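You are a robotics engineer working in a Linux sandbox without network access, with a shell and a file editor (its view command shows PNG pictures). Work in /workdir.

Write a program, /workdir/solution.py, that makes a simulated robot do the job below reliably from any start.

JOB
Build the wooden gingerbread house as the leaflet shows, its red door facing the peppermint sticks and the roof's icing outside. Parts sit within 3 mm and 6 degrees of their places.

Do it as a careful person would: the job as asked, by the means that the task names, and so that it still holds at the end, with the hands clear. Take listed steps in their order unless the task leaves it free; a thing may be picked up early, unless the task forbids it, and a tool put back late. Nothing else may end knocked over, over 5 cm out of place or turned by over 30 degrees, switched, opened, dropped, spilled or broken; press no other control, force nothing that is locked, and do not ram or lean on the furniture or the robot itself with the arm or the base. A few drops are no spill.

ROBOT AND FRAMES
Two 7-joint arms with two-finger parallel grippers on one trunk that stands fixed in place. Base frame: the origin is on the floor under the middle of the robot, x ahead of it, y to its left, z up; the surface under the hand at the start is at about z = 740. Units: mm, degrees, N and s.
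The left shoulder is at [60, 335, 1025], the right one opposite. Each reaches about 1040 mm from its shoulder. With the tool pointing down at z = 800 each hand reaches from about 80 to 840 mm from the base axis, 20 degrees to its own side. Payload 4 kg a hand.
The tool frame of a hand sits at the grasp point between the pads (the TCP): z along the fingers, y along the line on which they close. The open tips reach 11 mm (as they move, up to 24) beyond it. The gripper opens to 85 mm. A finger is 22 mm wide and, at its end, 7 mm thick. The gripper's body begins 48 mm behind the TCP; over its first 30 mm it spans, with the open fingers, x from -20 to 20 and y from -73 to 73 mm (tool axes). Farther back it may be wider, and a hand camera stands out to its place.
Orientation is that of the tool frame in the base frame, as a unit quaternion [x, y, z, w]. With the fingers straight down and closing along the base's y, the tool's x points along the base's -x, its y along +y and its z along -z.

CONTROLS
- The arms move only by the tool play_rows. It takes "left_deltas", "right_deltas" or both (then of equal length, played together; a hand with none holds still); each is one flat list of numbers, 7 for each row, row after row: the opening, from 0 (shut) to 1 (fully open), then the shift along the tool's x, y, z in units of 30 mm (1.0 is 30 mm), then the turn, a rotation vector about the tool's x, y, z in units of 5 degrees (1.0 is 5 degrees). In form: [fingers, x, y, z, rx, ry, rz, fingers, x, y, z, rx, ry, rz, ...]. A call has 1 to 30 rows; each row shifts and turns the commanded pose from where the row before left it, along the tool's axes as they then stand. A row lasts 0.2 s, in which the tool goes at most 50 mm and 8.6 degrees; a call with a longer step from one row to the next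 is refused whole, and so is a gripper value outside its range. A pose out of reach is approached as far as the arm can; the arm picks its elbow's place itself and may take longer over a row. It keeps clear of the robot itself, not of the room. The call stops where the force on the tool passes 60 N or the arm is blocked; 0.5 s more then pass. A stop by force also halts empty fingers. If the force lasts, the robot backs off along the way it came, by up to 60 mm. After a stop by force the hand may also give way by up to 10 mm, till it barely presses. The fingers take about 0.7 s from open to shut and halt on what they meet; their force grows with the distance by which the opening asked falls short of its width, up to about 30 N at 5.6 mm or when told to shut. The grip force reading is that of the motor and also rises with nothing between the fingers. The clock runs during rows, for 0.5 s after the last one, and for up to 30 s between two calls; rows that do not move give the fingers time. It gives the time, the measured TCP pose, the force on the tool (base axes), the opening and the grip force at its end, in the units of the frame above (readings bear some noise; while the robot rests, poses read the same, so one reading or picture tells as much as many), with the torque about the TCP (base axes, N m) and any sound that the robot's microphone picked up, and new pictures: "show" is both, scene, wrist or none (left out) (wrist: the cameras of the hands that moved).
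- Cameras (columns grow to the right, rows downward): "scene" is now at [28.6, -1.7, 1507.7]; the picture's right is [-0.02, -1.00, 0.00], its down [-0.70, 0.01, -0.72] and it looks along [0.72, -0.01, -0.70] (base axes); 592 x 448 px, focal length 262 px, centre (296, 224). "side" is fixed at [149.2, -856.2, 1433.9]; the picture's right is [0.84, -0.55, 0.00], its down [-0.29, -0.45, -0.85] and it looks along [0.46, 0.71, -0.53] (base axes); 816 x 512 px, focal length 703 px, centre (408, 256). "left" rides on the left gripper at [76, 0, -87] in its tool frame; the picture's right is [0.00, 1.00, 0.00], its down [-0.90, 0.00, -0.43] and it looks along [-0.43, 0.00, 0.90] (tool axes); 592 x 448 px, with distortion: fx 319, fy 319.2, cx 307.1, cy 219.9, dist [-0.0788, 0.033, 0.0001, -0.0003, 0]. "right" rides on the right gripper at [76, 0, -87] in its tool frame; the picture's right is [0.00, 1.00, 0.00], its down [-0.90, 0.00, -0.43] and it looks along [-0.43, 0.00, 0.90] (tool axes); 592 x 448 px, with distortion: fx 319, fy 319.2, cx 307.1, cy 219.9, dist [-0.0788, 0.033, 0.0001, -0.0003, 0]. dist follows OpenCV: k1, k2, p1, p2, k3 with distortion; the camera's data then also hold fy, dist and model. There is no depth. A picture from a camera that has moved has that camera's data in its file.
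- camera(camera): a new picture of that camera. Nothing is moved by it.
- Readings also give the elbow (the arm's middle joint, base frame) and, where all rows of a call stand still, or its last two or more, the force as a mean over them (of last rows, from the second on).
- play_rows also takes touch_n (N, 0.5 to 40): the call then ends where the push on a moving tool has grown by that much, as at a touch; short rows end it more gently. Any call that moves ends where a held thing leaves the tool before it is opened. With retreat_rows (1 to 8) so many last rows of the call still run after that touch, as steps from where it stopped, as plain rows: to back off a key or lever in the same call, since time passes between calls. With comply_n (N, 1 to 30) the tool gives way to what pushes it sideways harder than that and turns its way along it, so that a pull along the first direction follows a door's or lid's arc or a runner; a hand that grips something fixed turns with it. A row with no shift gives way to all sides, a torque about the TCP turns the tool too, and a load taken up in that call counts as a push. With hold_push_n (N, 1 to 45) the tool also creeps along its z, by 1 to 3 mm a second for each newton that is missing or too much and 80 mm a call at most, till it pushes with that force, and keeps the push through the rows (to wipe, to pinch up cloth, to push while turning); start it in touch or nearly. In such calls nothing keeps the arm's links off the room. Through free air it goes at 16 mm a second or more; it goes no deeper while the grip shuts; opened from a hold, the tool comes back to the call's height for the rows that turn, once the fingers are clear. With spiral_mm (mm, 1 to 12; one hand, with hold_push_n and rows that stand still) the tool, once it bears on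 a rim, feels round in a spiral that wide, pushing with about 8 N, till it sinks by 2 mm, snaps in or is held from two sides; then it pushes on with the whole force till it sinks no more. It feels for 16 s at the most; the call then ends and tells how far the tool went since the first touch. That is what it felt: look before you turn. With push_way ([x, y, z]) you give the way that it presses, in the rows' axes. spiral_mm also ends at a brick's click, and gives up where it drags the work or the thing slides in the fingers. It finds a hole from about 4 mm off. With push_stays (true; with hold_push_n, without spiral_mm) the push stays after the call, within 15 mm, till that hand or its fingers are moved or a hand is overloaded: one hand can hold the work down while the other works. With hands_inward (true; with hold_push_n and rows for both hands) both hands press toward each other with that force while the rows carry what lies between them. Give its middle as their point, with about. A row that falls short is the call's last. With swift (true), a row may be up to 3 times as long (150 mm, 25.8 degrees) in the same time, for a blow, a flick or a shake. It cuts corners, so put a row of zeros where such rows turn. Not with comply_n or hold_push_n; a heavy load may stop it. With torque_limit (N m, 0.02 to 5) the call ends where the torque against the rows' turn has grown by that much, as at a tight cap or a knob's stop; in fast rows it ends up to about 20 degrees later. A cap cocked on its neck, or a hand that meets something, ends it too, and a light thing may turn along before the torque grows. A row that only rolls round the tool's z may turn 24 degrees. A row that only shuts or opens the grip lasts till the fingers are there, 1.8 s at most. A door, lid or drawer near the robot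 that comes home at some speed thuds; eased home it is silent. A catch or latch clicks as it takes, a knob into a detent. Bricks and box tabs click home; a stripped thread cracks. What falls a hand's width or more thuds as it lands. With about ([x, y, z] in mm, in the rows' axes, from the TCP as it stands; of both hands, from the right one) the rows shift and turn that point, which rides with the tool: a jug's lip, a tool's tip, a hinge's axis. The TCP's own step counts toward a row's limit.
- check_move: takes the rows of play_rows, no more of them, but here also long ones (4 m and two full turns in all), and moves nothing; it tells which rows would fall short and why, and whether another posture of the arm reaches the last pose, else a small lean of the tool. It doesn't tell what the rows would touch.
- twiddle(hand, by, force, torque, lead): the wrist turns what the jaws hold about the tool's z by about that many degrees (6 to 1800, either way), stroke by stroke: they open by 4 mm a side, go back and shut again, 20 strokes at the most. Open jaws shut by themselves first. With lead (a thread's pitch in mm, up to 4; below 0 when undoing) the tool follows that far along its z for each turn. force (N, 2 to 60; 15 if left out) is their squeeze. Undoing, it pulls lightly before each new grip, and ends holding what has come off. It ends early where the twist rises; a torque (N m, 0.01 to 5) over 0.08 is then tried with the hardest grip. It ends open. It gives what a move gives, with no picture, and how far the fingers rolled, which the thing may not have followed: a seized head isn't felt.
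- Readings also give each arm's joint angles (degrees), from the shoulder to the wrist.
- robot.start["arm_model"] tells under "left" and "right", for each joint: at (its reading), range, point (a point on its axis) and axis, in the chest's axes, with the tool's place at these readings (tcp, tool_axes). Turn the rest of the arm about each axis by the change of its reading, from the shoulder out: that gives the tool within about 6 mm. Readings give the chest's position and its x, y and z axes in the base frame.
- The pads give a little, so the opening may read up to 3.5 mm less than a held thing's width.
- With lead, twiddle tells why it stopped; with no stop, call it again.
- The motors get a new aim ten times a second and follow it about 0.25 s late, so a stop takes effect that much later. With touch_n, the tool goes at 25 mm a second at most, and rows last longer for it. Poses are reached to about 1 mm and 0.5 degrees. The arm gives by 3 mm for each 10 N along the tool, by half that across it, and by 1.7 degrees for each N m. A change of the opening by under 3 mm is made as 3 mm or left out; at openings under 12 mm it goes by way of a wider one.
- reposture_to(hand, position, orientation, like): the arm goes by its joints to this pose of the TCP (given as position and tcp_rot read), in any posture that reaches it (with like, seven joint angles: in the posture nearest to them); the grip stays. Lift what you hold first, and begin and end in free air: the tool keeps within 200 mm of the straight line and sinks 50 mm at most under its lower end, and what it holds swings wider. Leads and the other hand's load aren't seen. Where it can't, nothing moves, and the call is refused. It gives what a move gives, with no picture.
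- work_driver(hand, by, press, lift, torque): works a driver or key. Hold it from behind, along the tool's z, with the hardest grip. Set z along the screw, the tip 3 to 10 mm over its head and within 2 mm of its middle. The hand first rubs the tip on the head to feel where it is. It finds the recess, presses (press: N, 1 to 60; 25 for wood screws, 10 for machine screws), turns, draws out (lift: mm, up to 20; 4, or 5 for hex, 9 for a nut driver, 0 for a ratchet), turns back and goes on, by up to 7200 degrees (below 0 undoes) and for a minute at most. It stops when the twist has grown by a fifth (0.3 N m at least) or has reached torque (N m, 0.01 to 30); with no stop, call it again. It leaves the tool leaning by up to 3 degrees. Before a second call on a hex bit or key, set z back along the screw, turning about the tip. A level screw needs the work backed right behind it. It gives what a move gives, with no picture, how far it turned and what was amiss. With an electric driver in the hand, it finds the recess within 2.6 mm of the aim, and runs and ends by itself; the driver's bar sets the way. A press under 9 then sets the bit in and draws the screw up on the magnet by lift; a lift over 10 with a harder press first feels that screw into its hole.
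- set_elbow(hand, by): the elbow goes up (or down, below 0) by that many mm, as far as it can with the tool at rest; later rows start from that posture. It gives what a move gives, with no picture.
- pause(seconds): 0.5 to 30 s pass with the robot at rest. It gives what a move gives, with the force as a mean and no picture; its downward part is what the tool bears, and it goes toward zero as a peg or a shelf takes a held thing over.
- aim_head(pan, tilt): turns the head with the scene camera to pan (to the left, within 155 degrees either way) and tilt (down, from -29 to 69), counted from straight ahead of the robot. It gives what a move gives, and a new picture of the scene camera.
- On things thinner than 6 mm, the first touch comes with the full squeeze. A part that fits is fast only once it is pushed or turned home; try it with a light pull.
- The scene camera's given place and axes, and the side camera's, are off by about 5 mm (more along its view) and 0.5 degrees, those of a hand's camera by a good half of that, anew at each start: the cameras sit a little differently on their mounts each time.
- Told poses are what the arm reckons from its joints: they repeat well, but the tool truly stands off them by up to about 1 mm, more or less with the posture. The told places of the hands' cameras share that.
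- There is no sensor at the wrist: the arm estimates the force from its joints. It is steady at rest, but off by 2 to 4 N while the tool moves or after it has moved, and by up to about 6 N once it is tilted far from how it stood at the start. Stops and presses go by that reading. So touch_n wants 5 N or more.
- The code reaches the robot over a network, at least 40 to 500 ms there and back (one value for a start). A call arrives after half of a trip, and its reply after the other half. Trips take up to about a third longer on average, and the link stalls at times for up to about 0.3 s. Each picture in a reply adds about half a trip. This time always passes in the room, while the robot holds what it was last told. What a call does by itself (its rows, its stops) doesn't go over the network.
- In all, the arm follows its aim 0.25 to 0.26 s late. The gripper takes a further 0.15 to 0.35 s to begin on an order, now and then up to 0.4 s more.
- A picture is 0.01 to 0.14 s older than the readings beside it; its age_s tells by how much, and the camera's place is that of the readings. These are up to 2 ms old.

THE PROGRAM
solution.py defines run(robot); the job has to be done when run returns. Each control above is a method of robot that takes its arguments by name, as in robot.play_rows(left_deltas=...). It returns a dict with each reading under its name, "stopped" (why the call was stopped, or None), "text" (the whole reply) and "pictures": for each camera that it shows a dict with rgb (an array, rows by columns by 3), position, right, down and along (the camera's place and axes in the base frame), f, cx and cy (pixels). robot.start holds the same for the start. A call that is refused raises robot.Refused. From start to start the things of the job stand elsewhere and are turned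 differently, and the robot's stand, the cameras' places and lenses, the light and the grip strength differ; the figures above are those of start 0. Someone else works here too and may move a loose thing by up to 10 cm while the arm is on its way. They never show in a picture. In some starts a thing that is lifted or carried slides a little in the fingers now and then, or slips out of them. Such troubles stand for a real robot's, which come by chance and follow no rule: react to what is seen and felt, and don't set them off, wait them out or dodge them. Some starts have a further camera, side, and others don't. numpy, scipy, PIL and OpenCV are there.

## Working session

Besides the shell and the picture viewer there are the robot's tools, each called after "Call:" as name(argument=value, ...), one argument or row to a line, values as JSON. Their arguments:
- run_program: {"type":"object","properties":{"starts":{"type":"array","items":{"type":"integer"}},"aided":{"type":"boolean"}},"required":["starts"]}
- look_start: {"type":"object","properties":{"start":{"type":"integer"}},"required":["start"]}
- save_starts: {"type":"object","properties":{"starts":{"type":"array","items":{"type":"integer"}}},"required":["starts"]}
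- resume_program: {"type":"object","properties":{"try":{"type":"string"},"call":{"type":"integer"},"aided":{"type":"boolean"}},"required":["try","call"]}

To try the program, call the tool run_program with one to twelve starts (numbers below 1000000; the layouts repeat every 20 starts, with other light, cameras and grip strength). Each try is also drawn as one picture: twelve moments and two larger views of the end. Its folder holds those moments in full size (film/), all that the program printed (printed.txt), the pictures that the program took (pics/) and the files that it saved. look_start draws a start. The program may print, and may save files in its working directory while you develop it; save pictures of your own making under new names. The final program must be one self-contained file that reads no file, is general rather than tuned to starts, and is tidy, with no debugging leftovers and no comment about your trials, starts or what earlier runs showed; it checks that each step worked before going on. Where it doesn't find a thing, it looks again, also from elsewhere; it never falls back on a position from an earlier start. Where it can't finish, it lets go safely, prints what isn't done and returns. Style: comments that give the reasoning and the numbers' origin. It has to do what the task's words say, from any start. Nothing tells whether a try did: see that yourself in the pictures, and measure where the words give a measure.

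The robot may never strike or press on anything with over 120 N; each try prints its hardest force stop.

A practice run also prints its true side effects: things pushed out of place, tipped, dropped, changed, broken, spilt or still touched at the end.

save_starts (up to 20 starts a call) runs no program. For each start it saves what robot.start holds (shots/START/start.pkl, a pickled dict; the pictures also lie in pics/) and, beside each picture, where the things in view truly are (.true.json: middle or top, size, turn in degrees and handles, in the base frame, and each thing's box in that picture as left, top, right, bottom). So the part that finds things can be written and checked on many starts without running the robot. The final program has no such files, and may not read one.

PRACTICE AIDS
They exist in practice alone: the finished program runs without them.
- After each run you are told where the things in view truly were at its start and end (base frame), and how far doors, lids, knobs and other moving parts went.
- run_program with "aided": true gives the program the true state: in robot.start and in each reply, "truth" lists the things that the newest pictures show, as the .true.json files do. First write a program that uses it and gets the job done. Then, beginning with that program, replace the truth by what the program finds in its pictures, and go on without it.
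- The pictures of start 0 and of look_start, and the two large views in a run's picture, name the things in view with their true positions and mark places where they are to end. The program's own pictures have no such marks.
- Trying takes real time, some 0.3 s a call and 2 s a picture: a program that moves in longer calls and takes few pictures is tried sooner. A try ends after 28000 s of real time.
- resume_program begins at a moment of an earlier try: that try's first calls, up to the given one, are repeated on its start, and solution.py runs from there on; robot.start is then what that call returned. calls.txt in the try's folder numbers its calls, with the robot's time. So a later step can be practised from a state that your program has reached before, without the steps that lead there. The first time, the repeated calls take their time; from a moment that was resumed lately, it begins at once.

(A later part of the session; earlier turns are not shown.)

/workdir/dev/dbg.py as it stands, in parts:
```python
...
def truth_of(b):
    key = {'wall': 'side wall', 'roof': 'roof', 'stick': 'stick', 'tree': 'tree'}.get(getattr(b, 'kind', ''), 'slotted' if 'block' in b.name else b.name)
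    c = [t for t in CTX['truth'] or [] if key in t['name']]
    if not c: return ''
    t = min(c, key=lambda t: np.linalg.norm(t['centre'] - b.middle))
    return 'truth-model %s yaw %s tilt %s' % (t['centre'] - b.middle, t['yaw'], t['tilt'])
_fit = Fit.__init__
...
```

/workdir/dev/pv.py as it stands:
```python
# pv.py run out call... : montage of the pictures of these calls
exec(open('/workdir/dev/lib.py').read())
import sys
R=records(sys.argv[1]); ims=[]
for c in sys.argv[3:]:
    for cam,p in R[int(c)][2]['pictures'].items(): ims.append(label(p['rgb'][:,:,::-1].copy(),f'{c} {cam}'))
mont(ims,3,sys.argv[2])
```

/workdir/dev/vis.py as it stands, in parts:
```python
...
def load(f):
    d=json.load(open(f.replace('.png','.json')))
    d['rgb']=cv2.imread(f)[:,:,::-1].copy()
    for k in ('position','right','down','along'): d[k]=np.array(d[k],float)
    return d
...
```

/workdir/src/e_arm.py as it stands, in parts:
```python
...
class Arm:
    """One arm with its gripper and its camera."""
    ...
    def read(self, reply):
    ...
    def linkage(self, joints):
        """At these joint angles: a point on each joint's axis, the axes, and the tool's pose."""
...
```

Call:
run_program(
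  starts=[33,34,35,36],
  aided=true,
)

```text
start 33: the program ran to its end; ended at 363 s after 229 calls; force stops 0; side effects: none; picture: runs/019_start33/film.png
truly, at the start (base frame, mm): door gable middle [462.0, 250.0, 825.0], turned -90.0 degrees; window gable middle [514.0, 250.0, 825.0], turned -90.0 degrees; side wall panel middle [414.0, 250.0, 799.0], turned -90.0 degrees; side wall panel middle [364.0, 250.0, 799.0], turned -90.0 degrees; roof panel middle [517.0, -250.0, 801.0], turned -90.0 degrees; roof panel middle [467.0, -250.0, 801.0], turned -90.0 degrees; chimney middle [404.0, -250.0, 792.0], turned -90.0 degrees; fir tree middle [309.0, 290.0, 802.0], turned -90.0 degrees; fir tree middle [309.0, 210.0, 802.0], turned -90.0 degrees; peppermint stick middle [364.0, -195.0, 790.0], turned -90.0 degrees; peppermint stick middle [364.0, -305.0, 790.0], turned -90.0 degrees; red gumdrop middle [309.0, -305.0, 777.0], turned -90.0 degrees; yellow gumdrop middle [309.0, -195.0, 777.0], turned -90.0 degrees; green gumdrop middle [309.0, -250.0, 777.0], turned -90.0 degrees; slotted block middle [409.0, -250.0, 763.0], turned -90.0 degrees; slotted block middle [409.0, 250.0, 763.0], turned -90.0 degrees
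truly, at the end (base frame, mm): door gable middle [480.0, 248.0, 837.0], turned -90.0 degrees; window gable middle [474.0, 0.0, 827.0], turned -90.0 degrees; side wall panel middle [414.0, 250.0, 799.0], turned -90.0 degrees; side wall panel middle [364.0, 250.0, 799.0], turned -90.0 degrees; roof panel middle [517.0, -250.0, 801.0], turned -90.0 degrees; roof panel middle [467.0, -250.0, 801.0], turned -90.0 degrees; chimney middle [404.0, -250.0, 792.0], turned -90.0 degrees; fir tree middle [309.0, 290.0, 802.0], turned -90.0 degrees; fir tree middle [309.0, 210.0, 802.0], turned -90.0 degrees; peppermint stick middle [364.0, -195.0, 790.0], turned -90.0 degrees; peppermint stick middle [364.0, -305.0, 790.0], turned -90.0 degrees; red gumdrop middle [309.0, -305.0, 777.0], turned -90.0 degrees; yellow gumdrop middle [309.0, -195.0, 777.0], turned -90.0 degrees; green gumdrop middle [309.0, -250.0, 777.0], turned -90.0 degrees; slotted block middle [409.0, 250.0, 763.0], turned -90.0 degrees; slotted block middle [409.0, -250.0, 763.0], turned -90.0 degrees
practice drops: door gable, chimney, left tree, green gumdrop
practice drop; trying again
it found no way there; nothing moved; trying again
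it found no way there; nothing moved; trying again
it found no way there; nothing moved; trying again
it found no way there; nothing moved; trying again
it found no way there; nothing moved; trying again
it found no way there; nothing moved; trying again
it found no way there; nothing moved; trying again
it found no way there; nothing moved; trying again
it found no way there; nothing moved; trying again
it found no way there; nothing moved; trying again
it found no way there; nothing moved; trying again
it found no way there; nothing moved; trying again
it found no way there; nothing moved; trying again
it found no way there; nothing moved; trying again
it found no way there; nothing moved; trying again
it found no way there; nothing moved; trying again
Not finished: the door gable gave trouble too often. Not in place: door gable, right wall, left wall, right roof panel, left roof panel, chimney, left stick, right stick, left tree, right tree, red gumdrop, yellow gumdrop, green gumdrop.
time 363 calls 229

start 34: the program ran to its end; ended at 3281 s after 2088 calls; force stops 0; side effects: none; picture: runs/019_start34/film.png
truly, at the start (base frame, mm): door gable middle [462.0, 300.0, 825.0], turned -90.0 degrees; window gable middle [514.0, 300.0, 825.0], turned -90.0 degrees; side wall panel middle [414.0, 300.0, 799.0], turned -90.0 degrees; side wall panel middle [364.0, 300.0, 799.0], turned -90.0 degrees; roof panel middle [517.0, -200.0, 801.0], turned -90.0 degrees; roof panel middle [467.0, -200.0, 801.0], turned -90.0 degrees; chimney middle [404.0, -200.0, 792.0], turned -90.0 degrees; fir tree middle [309.0, 340.0, 802.0], turned -90.0 degrees; fir tree middle [309.0, 260.0, 802.0], turned -90.0 degrees; peppermint stick middle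 [364.0, -145.0, 790.0], turned -90.0 degrees; peppermint stick middle [364.0, -255.0, 790.0], turned -90.0 degrees; red gumdrop middle [309.0, -255.0, 777.0], turned -90.0 degrees; yellow gumdrop middle [309.0, -145.0, 777.0], turned -90.0 degrees; green gumdrop middle [309.0, -200.0, 777.0], turned -90.0 degrees; slotted block middle [409.0, 300.0, 763.0], turned -90.0 degrees; slotted block middle [409.0, -200.0, 763.0], turned -90.0 degrees
truly, at the end (base frame, mm): door gable middle [378.0, 50.0, 827.0], turned -90.0 degrees; window gable middle [480.0, 50.0, 827.0], turned -90.0 degrees; side wall panel middle [429.0, 0.0, 801.0], turned 180.0 degrees; side wall panel middle [429.0, 100.0, 801.0], turned 180.0 degrees; roof panel middle [413.0, 161.0, 803.0], turned -156.0 degrees; roof panel middle [431.0, 17.0, 865.0], turned 0.0 degrees; chimney middle [484.0, 189.0, 788.0], turned -7.0 degrees; fir tree middle [309.0, 340.0, 802.0], turned -90.0 degrees; fir tree middle [414.0, 303.0, 802.0], turned 90.0 degrees; peppermint stick middle [352.0, 82.0, 792.0], turned -135.0 degrees; peppermint stick middle [352.0, 18.0, 792.0], turned 1.0 degrees; red gumdrop middle [309.0, -256.0, 777.0], turned -90.0 degrees; yellow gumdrop middle [309.0, -146.0, 777.0], turned -90.0 degrees; green gumdrop middle [309.0, -201.0, 777.0], turned -90.0 degrees; slotted block middle [409.0, 300.0, 763.0], turned -90.0 degrees; slotted block middle [409.0, -201.0, 763.0], turned -90.0 degrees
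practice drops: window gable, chimney, left stick, red gumdrop
practice drop; trying again
practice drop; trying again
practice drop; trying again
the left tree does not go into its hole; trying again
the left tree does not go into its hole; trying again
the left tree does not go into its hole; trying again
the left tree does not go into its hole; trying again
the snow base is not where it was; trying again
no finger gets at the leaning window gable; trying again
the right roof panel no longer lies where it did; trying again
the right roof panel does not go down into the hooks; trying again
no finger gets at the leaning window gable; trying again
no finger gets at the leaning window gable; trying again
no finger gets at the leaning window gable; trying again
no finger gets at the leaning window gable; trying again
no finger gets at the leaning window gable; trying again
no finger gets at the leaning window gable; trying again
no finger gets at the leaning window gable; trying again
no finger gets at the leaning window gable; trying again
no finger gets at the leaning window gable; trying again
no finger gets at the leaning window gable; trying again
no finger gets at the leaning window gable; trying again
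no finger gets at the leaning window gable; trying again
no finger gets at the leaning window gable; trying again
no finger gets at the leaning window gable; trying again
Not finished: the window gable gave trouble too often. Not in place: window gable, door gable, left roof panel, chimney, left tree, right tree, red gumdrop, yellow gumdrop, green gumdrop.
time 3281 calls 2088

start 35: the program ran to its end; ended at 797 s after 489 calls; force stops 0; side effects: none; picture: runs/019_start35/film.png
truly, at the start (base frame, mm): door gable middle [562.0, 350.0, 825.0], turned -90.0 degrees; window gable middle [614.0, 350.0, 825.0], turned -90.0 degrees; side wall panel middle [514.0, 350.0, 799.0], turned -90.0 degrees; side wall panel middle [464.0, 350.0, 799.0], turned -90.0 degrees; roof panel middle [617.0, -150.0, 801.0], turned -90.0 degrees; roof panel middle [567.0, -150.0, 801.0], turned -90.0 degrees; chimney middle [504.0, -150.0, 792.0], turned -90.0 degrees; fir tree middle [409.0, 390.0, 802.0], turned -90.0 degrees; fir tree middle [409.0, 310.0, 802.0], turned -90.0 degrees; peppermint stick middle [464.0, -95.0, 790.0], turned -90.0 degrees; peppermint stick middle [464.0, -205.0, 790.0], turned -90.0 degrees; red gumdrop middle [409.0, -205.0, 777.0], turned -90.0 degrees; yellow gumdrop middle [409.0, -95.0, 777.0], turned -90.0 degrees; green gumdrop middle [409.0, -150.0, 777.0], turned -90.0 degrees; slotted block middle [509.0, -150.0, 763.0], turned -90.0 degrees; slotted block middle [509.0, 350.0, 763.0], turned -90.0 degrees
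truly, at the end (base frame, mm): door gable middle [478.0, 100.0, 827.0], turned -90.0 degrees; window gable middle [579.0, 100.0, 827.0], turned -90.0 degrees; side wall panel middle [529.0, 50.0, 801.0], turned 180.0 degrees; side wall panel middle [529.0, 150.0, 801.0], turned -180.0 degrees; roof panel middle [529.0, 133.0, 865.0], turned -180.0 degrees; roof panel middle [523.0, 67.0, 865.0], turned 0.0 degrees; chimney middle [504.0, -150.0, 792.0], turned -90.0 degrees; fir tree middle [409.0, 390.0, 802.0], turned -90.0 degrees; fir tree middle [409.0, 310.0, 802.0], turned -90.0 degrees; peppermint stick middle [464.0, -95.0, 790.0], turned -90.0 degrees; peppermint stick middle [464.0, -205.0, 790.0], turned -90.0 degrees; red gumdrop middle [409.0, -205.0, 777.0], turned -90.0 degrees; yellow gumdrop middle [409.0, -95.0, 777.0], turned -90.0 degrees; green gumdrop middle [409.0, -150.0, 777.0], turned -90.0 degrees; slotted block middle [509.0, -150.0, 763.0], turned -90.0 degrees; slotted block middle [509.0, 350.0, 763.0], turned -90.0 degrees
practice drops: left roof panel, chimney, red gumdrop, yellow gumdrop
practice drop; trying again
no finger gets at the leaning window gable; trying again
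no finger gets at the leaning window gable; trying again
no finger gets at the leaning window gable; trying again
no finger gets at the leaning window gable; trying again
no finger gets at the leaning window gable; trying again
no finger gets at the leaning window gable; trying again
no finger gets at the leaning window gable; trying again
no finger gets at the leaning window gable; trying again
no finger gets at the leaning window gable; trying again
no finger gets at the leaning window gable; trying again
no finger gets at the leaning window gable; trying again
no finger gets at the leaning window gable; trying again
no finger gets at the leaning window gable; trying again
no finger gets at the leaning window gable; trying again
no finger gets at the leaning window gable; trying again
no finger gets at the leaning window gable; trying again
no finger gets at the leaning window gable; trying again
Not finished: the window gable gave trouble too often. Not in place: window gable, door gable, right roof panel, chimney, left stick, right stick, left tree, right tree, red gumdrop, yellow gumdrop, green gumdrop.
time 797 calls 489

start 36: the program ran to its end; ended at 1550 s after 904 calls; force stops 0; side effects: none; picture: runs/019_start36/film.png
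truly, at the start (base frame, mm): door gable middle [512.0, 200.0, 825.0], turned -90.0 degrees; window gable middle [564.0, 200.0, 825.0], turned -90.0 degrees; side wall panel middle [464.0, 200.0, 799.0], turned -90.0 degrees; side wall panel middle [414.0, 200.0, 799.0], turned -90.0 degrees; roof panel middle [567.0, -300.0, 801.0], turned -90.0 degrees; roof panel middle [517.0, -300.0, 801.0], turned -90.0 degrees; chimney middle [454.0, -300.0, 792.0], turned -90.0 degrees; fir tree middle [359.0, 240.0, 802.0], turned -90.0 degrees; fir tree middle [359.0, 160.0, 802.0], turned -90.0 degrees; peppermint stick middle [414.0, -245.0, 790.0], turned -90.0 degrees; peppermint stick middle [414.0, -355.0, 790.0], turned -90.0 degrees; red gumdrop middle [359.0, -355.0, 777.0], turned -90.0 degrees; yellow gumdrop middle [359.0, -245.0, 777.0], turned -90.0 degrees; green gumdrop middle [359.0, -300.0, 777.0], turned -90.0 degrees; slotted block middle [459.0, -300.0, 763.0], turned -90.0 degrees; slotted block middle [459.0, 200.0, 763.0], turned -90.0 degrees
truly, at the end (base frame, mm): door gable middle [432.0, -50.0, 827.0], turned -90.0 degrees; window gable middle [524.0, -50.0, 827.0], turned -90.0 degrees; side wall panel middle [479.0, -100.0, 801.0], turned 180.0 degrees; side wall panel middle [479.0, 0.0, 801.0], turned 180.0 degrees; roof panel middle [480.0, -17.0, 865.0], turned -180.0 degrees; roof panel middle [479.0, -83.0, 865.0], turned 0.0 degrees; chimney middle [479.0, -50.0, 902.0], turned -90.0 degrees; fir tree middle [427.0, -148.0, 804.0], turned -90.0 degrees; fir tree middle [427.0, 48.0, 804.0], turned -90.0 degrees; peppermint stick middle [402.0, -17.0, 792.0], turned -41.0 degrees; peppermint stick middle [402.0, -82.0, 792.0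], turned 0.0 degrees; red gumdrop middle [373.0, 30.0, 779.0], turned -44.0 degrees; yellow gumdrop middle [369.0, -50.0, 779.0], turned 37.0 degrees; green gumdrop middle [373.0, -130.0, 779.0], turned 0.0 degrees; slotted block middle [459.0, -300.0, 763.0], turned -90.0 degrees; slotted block middle [459.0, 201.0, 763.0], turned -90.0 degrees
practice drops: window gable, chimney, left stick, yellow gumdrop
practice drop; trying again
practice drop; trying again
the fingers did not get hold of the chimney; trying again
the hands cannot meet to pass the chimney; trying again
the hands cannot meet to pass the chimney; trying again
the hands cannot meet to pass the chimney; trying again
the chimney slipped out of the fingers; trying again
practice drop; trying again
the left stick slipped out of the fingers; trying again
practice drop; trying again
The house is built.
time 1549 calls 904
```

```bash
cd /workdir; L() { awk -v a=$2 -v b=$3 '{n=substr($1,2)+0; if(n>=a&&n<=b)print}' runs/$1/log.txt | sed 's/truth-model/tm/; s/  */ /g; s/\[ /[/g; s/ \]/]/g' | cut -c1-${4:-180}; }; L 019_start33 70 175 | grep -v "fit\|best\|verify" | head -60
```

```text
[70 102] move left 10 at [463.47 250.72 868.84] err [-0.35 0.22 0.04] 0.34 w 32.0 q [-11 30 -32 107 21 48 59]
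[71 104] move left at [463.57 250.72 868.74] err [0.1 -0. -0.1] 0.08 w 6.0 q [-11 30 -32 108 21 48 59]
[72 105] move left at [463.37 250.42 889.24] err [-0.2 -0.3 0.5] 0.00 w 6.0 q [-12 29 -33 106 20 51 60]
[72 105] insert left door gable
[74 107] move left at [455.85 228.33 905.24] err [-0. 0. -0.3] 0.18 w 17.9 q [-10 27 -34 105 18 54 58]
[74 107] PRACTICE DROP door gable 1 12 [55.23 227.56 87.07]
[74 107] TROUBLE in insert practice drop
[74 107] find door gable
[76 112] move left at [313.65 227.7 936.35] err [0.21 -0.47 0.57] 0.24 w 84.8 q [-26 -10 -50 138 2 30 153]
[80 118] move left at [454.59 87.17 935.71] err [0.18 -0.03 -0.08] 0.21 w 84.8 q [-107 -53 -108 79 -30 84 84]
[84 123] move left at [524.37 227.97 973.05] err [0.06 -0.21 0.08] 0.24 w 84.8 q [-129 -51 -94 84 -50 91 32]
[88 134] move left at [489.68 250.35 894.34] err [0.18 0.52 -0.17] 0.28 w 84.8 q [-140 -60 -103 79 -47 100 34]
[92 140] move left at [463.35 223.74 894.52] err [0.8 0.87 0.01] 0.34 w 84.8 q [-115 -48 -111 98 -26 65 99]
[96 145] move left at [435.54 249.35 894.17] err [-0.06 -0.48 -0.34] 0.33 w 84.8 q [-148 -13 -156 130 -6 18 175]
[98 146] look_closely door gable
[98 146] -> look_closely True
[98 146] cpu find 16
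[98 146] inspect
[100 157] move left at [313.74 0.48 939.18] err [-1.48 -0.13 -0.75] 0.34 w 84.8 q [-93 -18 -149 112 12 42 114]
[104 163] move left at [399. -34.9 960.17] err [-0.18 0.02 -0.83] 0.33 w 84.8 q [-111 -35 -138 81 -24 73 65]
[108 168] move left at [483.38 0.72 939.81] err [0.24 0.11 -0.12] 0.44 w 84.8 q [-132 -55 -128 53 -44 105 -10]
[110 169] -> inspect True
[110 169] fetch door gable
[110 169] loose_grasps left door gable
[112 177] move left at [463.51 250.68 919.99] err [-0.54 0.65 1.19] 0.33 w 32.0 q [-142 -27 -137 103 -21 59 103]
[114 178] GRASP w 6/32 tip [0. 0. 74.] yaw 90 lean [0. 1.] placing
[114 178] take left door gable
[115 179] move left at [465.25 250.08 913.05] err [0.31 -0.49 -0.64] 0.55 w 32.0 q [-142 -28 -137 103 -22 58 103]
[116 181] move left 10 at [464.85 250.79 878.75] err [0.25 0.19 0.06] 0.19 w 32.0 q [-144 -31 -140 106 -24 53 106]
[117 182] move left 10 at [463.85 250.79 869.05] err [-0.66 0.19 0.36] 0.17 w 32.0 q [-145 -32 -140 107 -26 51 107]
[118 184] move left at [464.15 250.79 869.15] err [0.3 -0. 0.1] 0.16 w 6.0 q [-145 -32 -140 107 -26 51 107]
[119 185] move left at [464.65 250.09 890.85] err [0.37 -0.69 -0.3] 0.00 w 6.0 q [-143 -30 -139 105 -24 55 106]
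[121 188] move left at [430.74 311.41 1013.37] err [0.32 1.29 0.47] 0.30 w 6.0 q [-143 -15 -132 99 -12 71 104]
[125 188] set_down left
[127 192] move left at [481.55 249.66 904.25] err [-0.3 -0.46 -1.1] 0.08 w 6.0 q [-144 -30 -139 101 -23 58 105]
[128 194] move left 6 TOUCH at [482.15 249.77 880.55] err [0.6 0.1 31.31] 0.08 w 6.0 q [-146 -32 -141 103 -24 54 106]
[129 196] move left at [482.15 249.77 880.55] err [0. 0. 0.] 0.00 w 32.0 q [-146 -32 -141 103 -24 54 106]
[130 197] move left at [481.56 249.66 931.15] err [-0.81 -0.17 0.6] 0.00 w 32.0 q [-143 -28 -138 98 -21 62 103]
[132 201] move left at [418.06 249.34 940.86] err [0.18 -0.23 -0.1] 0.31 w 85.3 q [-138 -6 -148 127 2 29 168]
[136 207] move left at [480.47 223.17 905.49] err [0.02 0.56 -0.39] 0.20 w 85.3 q [-127 -38 -134 94 -8 62 82]
[140 213] move left at [543.05 250.09 941.22] err [0.01 0.53 0.26] 0.23 w 85.3 q [-152 -53 -124 62 -36 103 19]
[142 214] look_closely door gable
[142 214] -> look_closely True
[142 214] fetch door gable
[142 214] loose_grasps left door gable
[144 229] move left at [481.39 248.61 930.39] err [0.11 -0.32 0.06] 0.45 w 31.7 q [-144 -28 -139 98 -20 61 101]
[146 230] GRASP w 6/32 tip [0. 0. 74.] yaw 90 lean [0. 1.] placing
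[146 230] take left door gable
[147 231] move left at [482.52 249.76 924.63] err [1.04 0.07 -0.52] 0.40 w 31.7 q [-144 -28 -139 99 -21 60 103]
[148 233] move left 10 at [480.02 250.07 890.14] err [-1.12 0.37 -0.02] 0.10 w 31.7 q [-145 -31 -140 102 -24 56 105]
[149 234] move left 10 at [481.32 249.87 880.63] err [0.28 0.17 0.48] 0.08 w 31.7 q [-146 -32 -140 102 -25 55 106]
[150 235] move left at [481.42 249.87 880.93] err [0.1 -0. 0.3] 0.11 w 6.0 q [-146 -32 -140 103 -25 55 106]
[151 237] move left at [481.82 249.97 902.73] err [0.21 0.07 -0.2] 0.16 w 6.0 q [-146 -30 -140 101 -22 58 104]
[153 240] move left at [430.5 309.12 1013.55] err [0.09 -1.01 0.65] 0.29 w 6.0 q [-142 -15 -132 99 -12 71 103]
[157 240] set_down left
[159 244] move left at [482.32 250.07 905.13] err [0.6 0.25 -0.49] 0.08 w 6.0 q [-145 -30 -140 101 -22 57 103]
[160 245] move left 6 TOUCH at [482.12 250.17 888.13] err [-0.2 0.1 38.63] 0.14 w 6.0 q [-146 -31 -141 102 -23 55 105]
[161 246] move left at [482.12 250.17 888.03] err [-0. 0. -0.1] 0.14 w 32.0 q [-146 -31 -141 102 -23 55 105]
[162 248] move left at [483.02 250.36 938.13] err [0.83 0.41 0.1] 0.00 w 32.0 q [-143 -28 -138 98 -20 63 102]
[164 252] move left at [417.22 249.94 947.74] err [-0.68 -0.4 -0.68] 0.05 w 85.3 q [-138 -4 -149 126 3 30 166]
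```

```bash
cd /workdir; grep -n "TROUBLE\|PRACTICE" runs/019_start34/log.txt | cut -c1-150 | head -24;  grep -n "TROUBLE\|PRACTICE" runs/019_start35/log.txt | cut -c1-150 | head -5; grep -n "TROUBLE\|PRACTICE" runs/019_start36/log.txt | cut -c1-150
```

```text
37:[51 77] PRACTICE DROP window gable 3 12 [104.92 181.42  87.42]
38:[51 77] TROUBLE in insert practice drop
347:[314 471] PRACTICE DROP chimney 4 13 [  12.31 -166.58   61.08]
348:[314 471] TROUBLE in insert practice drop
428:[384 573] PRACTICE DROP left stick 9 14 [-78.88 -37.78  52.97]
429:[384 573] TROUBLE in insert practice drop
655:[587 870] TROUBLE in insert the left tree does not go into its hole
773:[708 1034] TROUBLE in insert the left tree does not go into its hole
891:[829 1194] TROUBLE in insert the left tree does not go into its hole
1006:[946 1351] TROUBLE in insert the left tree does not go into its hole
1039:[979 1396] TROUBLE in inspect the snow base is not where it was
1160:[1077 1545] TROUBLE in straighten no finger gets at the leaning window gable
2050:[1884 2950] TROUBLE in fetch the right roof panel no longer lies where it did
2110:[1940 3035] TROUBLE in lay_roof the right roof panel does not go down into the hooks
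2212:[2020 3158] TROUBLE in straighten no finger gets at the leaning window gable
2227:[2026 3169] TROUBLE in straighten no finger gets at the leaning window gable
2241:[2030 3174] TROUBLE in straighten no finger gets at the leaning window gable
2256:[2036 3187] TROUBLE in straighten no finger gets at the leaning window gable
2271:[2042 3200] TROUBLE in straighten no finger gets at the leaning window gable
2286:[2048 3212] TROUBLE in straighten no finger gets at the leaning window gable
2300:[2052 3217] TROUBLE in straighten no finger gets at the leaning window gable
2315:[2058 3230] TROUBLE in straighten no finger gets at the leaning window gable
2329:[2062 3235] TROUBLE in straighten no finger gets at the leaning window gable
2344:[2068 3247] TROUBLE in straighten no finger gets at the leaning window gable
219:[181 244] PRACTICE DROP left roof panel 4 14 [ 119.38 -156.21   67.95]
220:[181 244] TROUBLE in lay_roof practice drop
402:[343 484] TROUBLE in straighten no finger gets at the leaning window gable
418:[353 505] TROUBLE in straighten no finger gets at the leaning window gable
433:[361 518] TROUBLE in straighten no finger gets at the leaning window gable
46:[67 116] PRACTICE DROP window gable 6 12 [ 93.58 113.09  87.8 ]
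47:[67 116] TROUBLE in insert practice drop
310:[268 445] PRACTICE DROP chimney 7 13 [  19.46 -104.72  129.36]
311:[268 445] TROUBLE in insert practice drop
373:[334 564] TROUBLE in take the fingers did not get hold of the chimney
375:[335 565] TROUBLE in hand_over the fingers did not get hold of the chimney
378:[337 570] TROUBLE in hand_over the hands cannot meet to pass the chimney
380:[337 570] TROUBLE in hand_over the hands cannot meet to pass the chimney
382:[337 570] TROUBLE in hand_over the hands cannot meet to pass the chimney
409:[366 626] TROUBLE in hand_over the chimney slipped out of the fingers
512:[468 805] PRACTICE DROP left stick 2 14 [ -54.41 -161.02   52.39]
513:[468 805] TROUBLE in insert practice drop
585:[543 942] TROUBLE in insert the left stick slipped out of the fingers
863:[801 1368] PRACTICE DROP yellow gumdrop 14 17 [-93.95 -45.83  37.4 ]
864:[801 1368] TROUBLE in insert practice drop
```

```bash
cd /workdir; cat > dev/t38.py <<'EOF'
# repostures in recorded runs: how far the straight joint path strays
exec(open('/workdir/dev/lib.py').read())
import sys
def raw(run):
    out=[]
    with open(f'/workdir/runs/{run}/rec.pkl','rb') as f:
        while True:
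            try: out.append(pickle.load(f))
            except EOFError: return out
for run in sys.argv[1:]:
    R=raw(run)
    class Rb: start=R[0][2]
    arms={n:Arm(Rb(),n) for n in('left','right')}; last=R[0][2]; rest={}; seen=set()
    for i,(n,kw,r) in enumerate(R):
        if n=='reposture_to':
            name=kw['hand']; a=arms[name]; a.read(last); ok=isinstance(r,dict)
            if ok: rest[name]=np.array(r[name+'_joint angles'])
            P=np.array([a.linkage(a.joints+s*(rest[name]-a.joints))[2][:3,3] for s in np.linspace(0,1,21)])
            if i>12 and (name,tuple((a.joints/8).round())) not in seen:
                seen.add((name,tuple((a.joints/8).round())))
                print(run,i,name,'ok' if ok else 'REFUSED',a.joints.round(),rest[name].round(),'w',a.width,'stray %.0f sink %.0f'%(np.linalg.norm(P-np.linspace(P[0],P[-1],21),axis=1).max(),min(P[0,2],P[-1,2])-P[:,2].min()),'t %.1f'%(r['time_s']-last['time_s']) if ok else '')
        if isinstance(r,dict) and 'left_position' in r: last=r
EOF
python dev/t38.py 019_start3{3,4,5,6} 018_start3{0,1,2} 015_start4{0,1,2,3,4,5} | sed 's/  */ /g; s/\. / /g; s/\.\]/]/g' | cut -c1-200 | awk '{print}' | head -70
```

```text
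019_start33 122 left REFUSED [-143 -15 -132 99 -12 71 104] [-38 15 -52 102 13 70 73] w 6.0 stray 71 sink 0 
019_start33 154 left REFUSED [-142 -15 -132 99 -12 71 103] [-38 15 -52 102 13 70 73] w 6.0 stray 71 sink 0 
019_start33 186 left REFUSED [-153 -13 -146 100 -8 70 99] [-38 15 -52 102 13 70 73] w 6.0 stray 71 sink 0 
019_start34 87 left ok [-33 14 -34 100 8 69 86] [-41 16 -46 100 12 70 82] w 5.9 stray 1 sink 0 t 1.3
019_start34 113 left ok [-31 13 -32 100 7 69 87] [-42 16 -48 99 13 70 81] w 24.0 stray 1 sink 1 t 1.5
019_start34 116 right ok [-41 29 -77 98 29 76 48] [-34 21 -60 98 19 72 59] w 5.9 stray 3 sink 2 t 1.5
019_start34 460 right ok [-42 39 -90 98 40 84 36] [-34 21 -61 99 19 72 59] w 29.7 stray 11 sink 7 t 2.1
019_start34 521 left ok [-38 15 -42 100 11 69 83] [-42 16 -48 100 13 70 81] w 5.9 stray 0 sink 0 t 1.0
019_start34 613 left ok [-52 22 -64 99 20 72 74] [-43 16 -48 100 13 70 81] w 26.0 stray 2 sink 1 t 1.4
019_start34 642 left ok [-36 15 -39 100 10 69 84] [-42 16 -48 99 13 70 81] w 5.9 stray 0 sink 0 t 1.2
019_start34 734 left ok [-52 22 -63 100 20 71 74] [-43 17 -48 99 13 70 81] w 26.0 stray 2 sink 0 t 1.5
019_start34 763 left ok [-36 14 -39 100 10 69 85] [-42 16 -48 99 13 70 81] w 5.9 stray 0 sink 0 t 1.2
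019_start34 1088 left ok [-53 23 -66 100 22 72 72] [-42 16 -48 99 13 70 82] w 85.1 stray 3 sink 2 t 1.6
019_start34 1201 left ok [-153 -14 -136 100 -11 70 110] [-43 16 -48 99 13 70 81] w 85.1 stray 77 sink 0 t 5.6
019_start34 1427 left ok [-153 -14 -136 100 -10 70 110] [-42 16 -48 100 13 70 81] w 84.7 stray 77 sink 0 t 5.6
019_start34 1514 left ok [-143 -18 -121 100 -16 72 116] [-43 16 -49 100 13 69 81] w 85.1 stray 77 sink 0 t 5.3
019_start34 2020 left ok [-55 25 -71 99 25 74 69] [-43 16 -48 99 13 70 81] w 84.7 stray 4 sink 3 t 1.8
019_start36 316 right ok [-31 21 -38 91 13 72 81] [-32 22 -39 91 14 72 81] w 64.5 stray 0 sink 0 t 1.0
019_start36 416 right ok [-42 26 -56 91 22 75 73] [-32 22 -40 91 14 72 80] w 64.0 stray 2 sink 2 t 1.7
019_start36 516 right ok [-36 23 -46 92 17 73 78] [-36 23 -46 91 17 73 78] w 11.9 stray 0 sink 0 t 1.0
019_start36 659 left ok [ -27 66 -122 88 -116 -115 175] [ -39 51 -111 99 -104 -78 143] w 28.4 stray 8 sink 0 t 4.0
019_start36 662 left ok [ -39 51 -111 99 -104 -78 143] [-26 26 -53 90 22 74 60] w 28.4 stray 345 sink 0 t 8.9
019_start36 742 left ok [-23 24 -48 90 18 74 63] [-26 27 -54 90 22 75 60] w 5.9 stray 0 sink 0 t 1.2
019_start36 849 right ok [-38 24 -49 92 19 73 75] [-37 24 -48 91 18 73 77] w 20.8 stray 0 sink 0 t 1.1
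018_start30 101 left ok [-28 14 -38 100 8 69 78] [-37 17 -51 100 14 70 72] w 32.0 stray 1 sink 0 t 1.5
018_start30 342 left ok [ -6 11 -10 101 2 69 85] [-37 17 -51 100 14 70 72] w 50.4 stray 7 sink 6 t 2.9
018_start30 427 right ok [-51 35 -87 100 36 80 47] [-36 17 -51 100 14 70 72] w 30.4 stray 14 sink 11 t 2.6
018_start30 465 left ok [ -35 68 -129 100 -121 -118 175] [-38 17 -52 100 14 70 72] w 28.4 stray 426 sink 0 t 11.6
018_start30 586 left ok [-35 16 -48 100 12 70 74] [-37 17 -51 100 14 70 72] w 26.0 stray 0 sink 0 t 1.2
018_start30 613 left ok [-34 14 -45 100 11 69 75] [-37 17 -51 100 14 70 72] w 26.0 stray 0 sink 0 t 1.3
018_start30 686 right ok [-24 13 -33 100 8 69 79] [-37 17 -51 100 14 70 72] w 36.0 stray 2 sink 1 t 1.7
018_start30 747 right ok [-43 19 -60 100 17 71 68] [-37 17 -51 100 14 70 72] w 85.2 stray 1 sink 0 t 1.4
018_start31 147 left ok [-23 12 -22 100 5 68 90] [-42 16 -48 100 13 70 81] w 85.2 stray 3 sink 2 t 1.9
018_start31 221 right ok [-40 28 -75 99 28 75 50] [-34 21 -60 98 19 72 60] w 24.0 stray 2 sink 2 t 1.5
018_start31 417 left ok [-41 16 -45 99 12 70 82] [-40 16 -45 100 12 70 82] w 26.1 stray 0 sink 0 t 0.9
018_start31 444 left ok [-34 14 -37 100 9 69 86] [-42 16 -48 100 13 70 81] w 26.1 stray 1 sink 0 t 1.3
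018_start31 471 right ok [-36 23 -66 98 22 73 56] [-34 21 -60 99 19 72 59] w 36.3 stray 0 sink 0 t 1.1
018_start31 585 left ok [ 26 12 37 101 -8 70 104] [-42 16 -48 100 13 70 81] w 35.7 stray 20 sink 19 t 4.6
018_start32 238 left ok [ -6 11 -11 101 2 68 85] [-37 16 -51 100 14 70 72] w 62.0 stray 6 sink 6 t 2.7
018_start32 297 right ok [ -7 11 -12 100 2 69 84] [-37 16 -51 100 14 70 73] w 85.2 stray 6 sink 6 t 2.7
018_start32 689 right ok [ 6 10 4 101 -0 68 87] [-36 17 -50 99 14 70 73] w 0.0 stray 10 sink 9 t 3.4
015_start40 513 right ok [-22 30 -42 80 20 77 70] [-21 30 -41 80 20 78 70] w 85.2 stray 0 sink 0 t 1.0
015_start40 640 left ok [-27 31 -47 81 23 78 69] [-28 32 -49 81 24 78 69] w 26.0 stray 0 sink 0 t 1.1
015_start41 285 left ok [ -1 11 -3 100 1 69 87] [-35 17 -49 99 14 70 74] w 21.9 stray 8 sink 7 t 2.9
015_start41 411 right ok [-49 37 -87 98 37 82 46] [-36 18 -51 98 15 71 71] w 23.2 stray 14 sink 11 t 2.5
015_start41 428 left ok [-14 12 -20 100 4 69 83] [-36 17 -49 99 13 70 73] w 29.7 stray 4 sink 3 t 2.1
015_start41 499 right ok [-135 -19 -120 99 -17 72 108] [-36 18 -52 99 15 70 71] w 30.5 stray 82 sink 0 t 5.2
015_start41 541 left ok [-16 12 -22 100 5 69 82] [-34 17 -47 99 13 70 74] w 25.9 stray 3 sink 3 t 2.1
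015_start41 568 left ok [-34 16 -46 99 13 70 74] [-36 17 -49 99 14 70 73] w 25.9 stray 0 sink 0 t 1.0
015_start41 595 right ok [-41 19 -58 100 17 70 69] [-36 18 -51 99 15 70 71] w 36.5 stray 0 sink 0 t 1.2
015_start41 691 right ok [-40 20 -58 99 18 71 68] [-36 18 -51 99 15 70 71] w 85.3 stray 0 sink 0 t 1.2
015_start44 124 left ok [-136 -19 -120 99 -17 72 110] [-37 17 -50 99 14 70 73] w 31.9 stray 81 sink 0 t 5.3
015_start44 402 right ok [-18 13 -26 99 6 69 80] [-35 18 -51 99 14 70 71] w 29.6 stray 3 sink 2 t 2.0
015_start44 440 left ok [-37 18 -51 98 15 71 73] [-37 18 -51 99 14 71 73] w 25.8 stray 0 sink 0 t 1.0
015_start44 510 left ok [-42 20 -58 98 18 72 69] [-36 17 -49 99 14 70 73] w 23.9 stray 1 sink 0 t 1.4
015_start44 551 right ok [-36 18 -51 99 15 71 71] [-35 18 -51 98 15 71 71] w 36.5 stray 0 sink 0 t 1.0
015_start44 703 right ok [-149 -14 -142 99 -9 70 100] [-36 18 -52 99 15 71 71] w 39.9 stray 83 sink 0 t 5.9
015_start44 732 left ok [-10 12 -15 100 3 69 85] [-35 17 -49 99 14 70 73] w 85.1 stray 5 sink 4 t 2.4
015_start45 274 right ok [-18 23 -40 90 15 73 66] [-26 27 -54 89 22 75 59] w 85.1 stray 2 sink 1 t 1.4
015_start45 301 left ok [-36 23 -44 91 16 73 79] [-35 23 -44 90 17 73 78] w 85.1 stray 0 sink 0 t 1.0
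```

```bash
cd /workdir; python - <<'EOF'
exec(open('/workdir/dev/t38.py').read().split('for run in')[0])
R=raw('019_start33'); print(R[122]); print(R[121][2]['text'])
EOF
L() { awk -v a=$2 -v b=$3 '{n=substr($1,2)+0; if(n>=a&&n<=b)print}' runs/$1/log.txt | sed 's/truth-model/tm/; s/  */ /g; s/\[ /[/g; s/ \]/]/g; s/ q \[.*//' | cut -c1-${4:-180}; }; L 019_start34 505 545 | head -60
```

```text
('reposture_to', {'hand': 'left', 'position': [430.415690308169, 310.12201381086646, 1012.8982871573528], 'like': [-15.0, 38.0, -55.0, 95.0, 32.0, 65.0, 55.0], 'orientation': [-0.705515949995725, 0.7086940388121341, 3.1219229576779415e-05, 5.1760357261402305e-05]}, ('refused', 'it found no way there; nothing moved'))
time_s: 188.3
left_position: [430.8, 311.1, 1015.5]
left_tcp_rot: [-0.705, 0.709, 0.001, -0.002]
left_force: [1.6, 0.6, -1.5]
left_ft_torque: [0.01, 0.33, -0.04]
left_grip_width: 6.0
left_grasp_force: 33.3
left_joint angles: [-142.8, -15.4, -131.9, 99.1, -12.1, 71.2, 104.1]
left_elbow: [143.0, 246.8, 1429.1]
right_position: [426.7, -310.3, 1013.4]
right_tcp_rot: [0.708, 0.706, 0.001, 0.0]
right_force: [0.6, 0.6, -0.1]
right_ft_torque: [-0.25, 0.12, 0.13]
right_grip_width: 50.4
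right_grasp_force: 0.1
right_joint angles: [-31.8, 14.6, -43.2, 100.4, 10.6, 69.1, 75.5]
right_elbow: [143.0, -389.8, 1433.2]
left joints allow a turn about the tool's z of: [80.0, -330.0]
chest position: [0.1, 0.1, 1024.8]
chest axes: [[1.0, 0.0, 0.0], [0.0, 1.0, 0.0], [0.0, 0.0, 1.0]]
head pan, tilt: [10.8, 65.1]
[505 759] move right at [332.85 18.38 867.59] err [-0.39 0.1 -3.48] 0.11 w 29.7
[507 760] verify right right stick
[507 760] fit right stick match 0.81 n 111 [-0.18 0.35 -0.23 -0.24 0.06 -0.38] tm [0.13 -0.55 0.69] yaw 1.0 tilt 0
[507 760] -> verify True
[507 760] pick left tree
[509 765] move right at [426.88 -259.92 1014.41] err [-1.13 -0.03 0.85] 0.32 w 29.7
[511 767] move left at [308.68 260.65 979.22] err [-0.19 -0.2 -0.31] 0.36 w 26.0
[513 768] fit left block match 0.98 n 563 [0.23 -0.15 -0.1 0. 0. 0.11] tm [-0.22 -0.37 0.64] yaw -90.0 tilt 0
[513 768] fit left tree match 1.00 n 67 [0.13 0.1 -0.05 0.41 -0.11 -0.08] tm [-0.28 -0.63 1.03] yaw -90.0 tilt 0
[513 768] GRASP w 6/26 tip [0. 0. 34.] yaw 90 lean [0. 0.] placing
[513 768] take left left tree
[514 770] move left at [309.12 260.29 874.34] err [-0.05 -0.22 -0.02] 0.19 w 26.0
[515 772] move left 10 at [309.31 260.2 839.34] err [0.15 -0.32 -0.02] 0.24 w 26.0
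[516 773] move left 10 at [309.51 260.21 829.24] err [0.35 -0.32 -0.12] 0.35 w 26.0
[517 774] move left at [309.51 260.31 829.34] err [0. 0.1 0.1] 0.00 w 5.9
[518 776] move left at [309.42 260.4 849.84] err [-0.1 0.09 0.5] 0.00 w 5.9
[520 780] move left at [429.94 360.59 1014.27] err [-0.15 0.48 0.41] 0.34 w 5.9
[521 781] insert left left tree
[523 785] move left at [370.9 158.45 916.3] err [-1.17 -0.42 -0.58] 0.11 w 5.9
[525 786] fit snow base match 0.32 n 943 [-0.43 -0.25 0.29 0. 0. 0.07] tm [0.04 -0.31 -1.18] yaw -90.0 tilt 0
[525 786] fit snow base match 0.73 n 954 [1.58 0.19 -0.14 -0.01 -0. 0.03] tm [-9.98 -0.74 -0.76] yaw -90.0 tilt 0
[525 786] fit snow base match 0.73 n 954 [1.58 0.19 -0.14 -0.01 -0. 0.03] tm [-9.98 -0.74 -0.76] yaw -90.0 tilt 0
[526 788] move left at [381.5 159.25 866.2] err [-0.08 0.2 0.52] 0.10 w 5.9
[527 790] move left at [387.78 148.23 865.6] err [0.61 -0.19 -0.08] 0.13 w 5.9
[527 790] look_at_load left
[529 791] fit left tree match 0.83 n 109 [-0.04 0.02 -0.24 0.22 -0. 0.14] tm [-0.5 -0.78 1.35] yaw -90.0 tilt 0
[529 791] fit left tree match 0.83 n 110 [-0.04 0.01 -0.3 0.2 -0.14 0.14] tm [-0.5 -0.83 1.3] yaw -90.0 tilt 0
[529 791] fit left tree match 0.74 n 116 [-0. 0. 0.01 0.2 -0.04 0.08] tm [-0.53 -0.76 5.61] yaw -90.0 tilt 0
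[529 791] fit left tree match 0.71 n 120 [0. -0.03 -0.14 0.18 0.01 0.07] tm [-0.57 -0.74 9.46] yaw -90.0 tilt 0
[529 791] fit left tree match 0.70 n 117 [0.01 -0.06 -0.35 0.17 0.06 0.04] tm [-0.61 -0.7 13.25] yaw -90.0 tilt 0
[529 791] fit left tree match 0.66 n 104 [0.02 -0.12 -0.42 0.13 0.1 -0.02] tm [-0.67 -0.67 17.18] yaw -90.0 tilt 0
[529 791] fit snow base match 0.58 n 748 [-0.23 -0.17 0.58 -0.02 -0. 0.01] tm [-9.74 -0.57 -1.34] yaw -90.0 tilt 0
[529 791] fit snow base match 0.58 n 748 [-0.23 -0.17 0.58 -0.02 -0. 0.01] tm [-9.74 -0.57 -1.34] yaw -90.0 tilt 0
[529 791] fit snow base match 0.58 n 748 [-0.23 -0.17 0.58 -0.02 -0. 0.01] tm [-9.74 -0.57 -1.34] yaw -90.0 tilt 0
[529 791] -> look_at_load -0.24534626876868515
[530 793] move left 8 at [386.94 148.28 848.33] err [-0.07 0.03 0.34] 0.14 w 5.9
[531 795] move left 8 TOUCH at [387.54 148.48 842.63] err [0.5 0.22 14.64] 0.14 w 5.9
[532 796] move left at [386.84 148.37 858.83] err [-0.7 -0.1 0.2] 0.00 w 5.9
[533 797] move left 8 at [386.94 147.48 847.73] err [-0.07 -0.77 -0.26] 0.39 w 5.9
[534 799] move left 8 TOUCH at [387.94 149.18 842.63] err [0.9 0.92 14.64] 0.34 w 5.9
[535 800] move left at [387.24 148.97 858.83] err [-0.7 -0.2 0.2] 0.16 w 5.9
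[536 801] move left 8 at [388.94 147.77 847.53] err [0.13 -0.46 -0.46] 0.32 w 5.9
[537 803] move left 8 TOUCH at [388.74 148.48 842.63] err [-0.1 0.23 14.64] 0.54 w 5.9
[538 804] move left at [388.84 148.57 858.33] err [0.1 0.09 -0.3] 0.00 w 5.9
[539 805] move left 8 at [387.85 150.28 847.63] err [-0.07 0.48 -0.36] 0.40 w 5.9
[540 807] move left 8 TOUCH at [387.74 149.88 842.53] err [-0.2 0.07 14.54] 0.43 w 5.9
[541 808] move left at [388.74 149.57 858.93] err [1. -0.31 0.4] 0.11 w 5.9
[542 810] move left 8 at [385.45 149.98 847.13] err [-0.67 0.18 -0.85] 0.32 w 5.9
[543 811] move left 8 TOUCH at [386.24 149.58 842.43] err [0.1 -0.23 14.45] 0.29 w 5.9
[544 812] move left at [386.35 149.78 858.23] err [0.1 0.19 -0.2] 0.14 w 5.9
[545 813] move left 8 at [384.74 148.08 847.83] err [-0.47 -0.17 -0.15] 0.65 w 5.9
```

```bash
cd /workdir; cat dev/tr.py; python dev/tr.py 019_start34 "door gable" "window gable" roof chimney 2>&1 | awk '$1+0<=620' | head -70
```

```text
# tr.py run name... : changes of the truth over the calls
exec(open('/workdir/dev/lib.py').read())
import sys
last={}
for i,(n,kw,r) in enumerate(records(sys.argv[1])):
    if isinstance(r,dict) and r.get('pictures'):
        for name in sys.argv[2:]:
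            now=sorted((tuple(int(c) for c in t['centre']),int(t['yaw']),t['tilt']) for t in r.get('truth') or [] if name in t['name'])
            new=[x for x in now if x not in last.get(name,[])]
            if new: print(i,name,*new)
            if now: last[name]=now if len(now)>=len(last.get(name,[])) else last[name]+now
0 door gable ((462, 300, 825), -90, 0)
0 window gable ((514, 300, 825), -90, 0)
0 roof ((467, -200, 801), -90, 0) ((517, -200, 801), -90, 0)
0 chimney ((404, -200, 792), -90, 0)
55 door gable ((457, 300, 825), -90, 6)
55 window gable ((479, 258, 831), -92, 26)
94 window gable ((349, 51, 884), 90, 22)
108 window gable ((348, 51, 883), 90, 22)
120 window gable ((475, 50, 860), -90, 0)
124 window gable ((474, 50, 861), -90, 0)
130 window gable ((474, 50, 827), -90, 0)
173 door gable ((383, 52, 861), -90, 0)
177 door gable ((383, 49, 861), -90, 0)
183 door gable ((382, 50, 827), -90, 0)
256 roof ((430, 7, 924), 0, 15) ((516, -200, 801), -90, 0)
259 roof ((428, 8, 910), 0, 15)
267 roof ((429, 17, 865), 0, 50)
280 roof ((430, 93, 954), 180, 15)
283 roof ((429, 93, 910), 180, 15)
291 roof ((430, 83, 865), 180, 50)
318 chimney ((406, -161, 804), -91, 0)
363 chimney ((429, 50, 953), -90, 0)
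367 chimney ((430, 51, 953), -90, 0)
373 window gable ((475, 50, 827), -90, 0)
373 chimney ((430, 50, 902), -90, 0)
440 window gable ((480, 50, 827), -90, 6)
440 roof ((429, 3, 861), -18, 56) ((439, 83, 865), 180, 50)
440 chimney ((441, 52, 903), -80, 9)
482 roof ((429, 3, 860), -18, 56)
```

```bash
cd /workdir; python dev/pv.py 019_start34 /tmp/a.png 525 529 507
```

```text
(no output)
```

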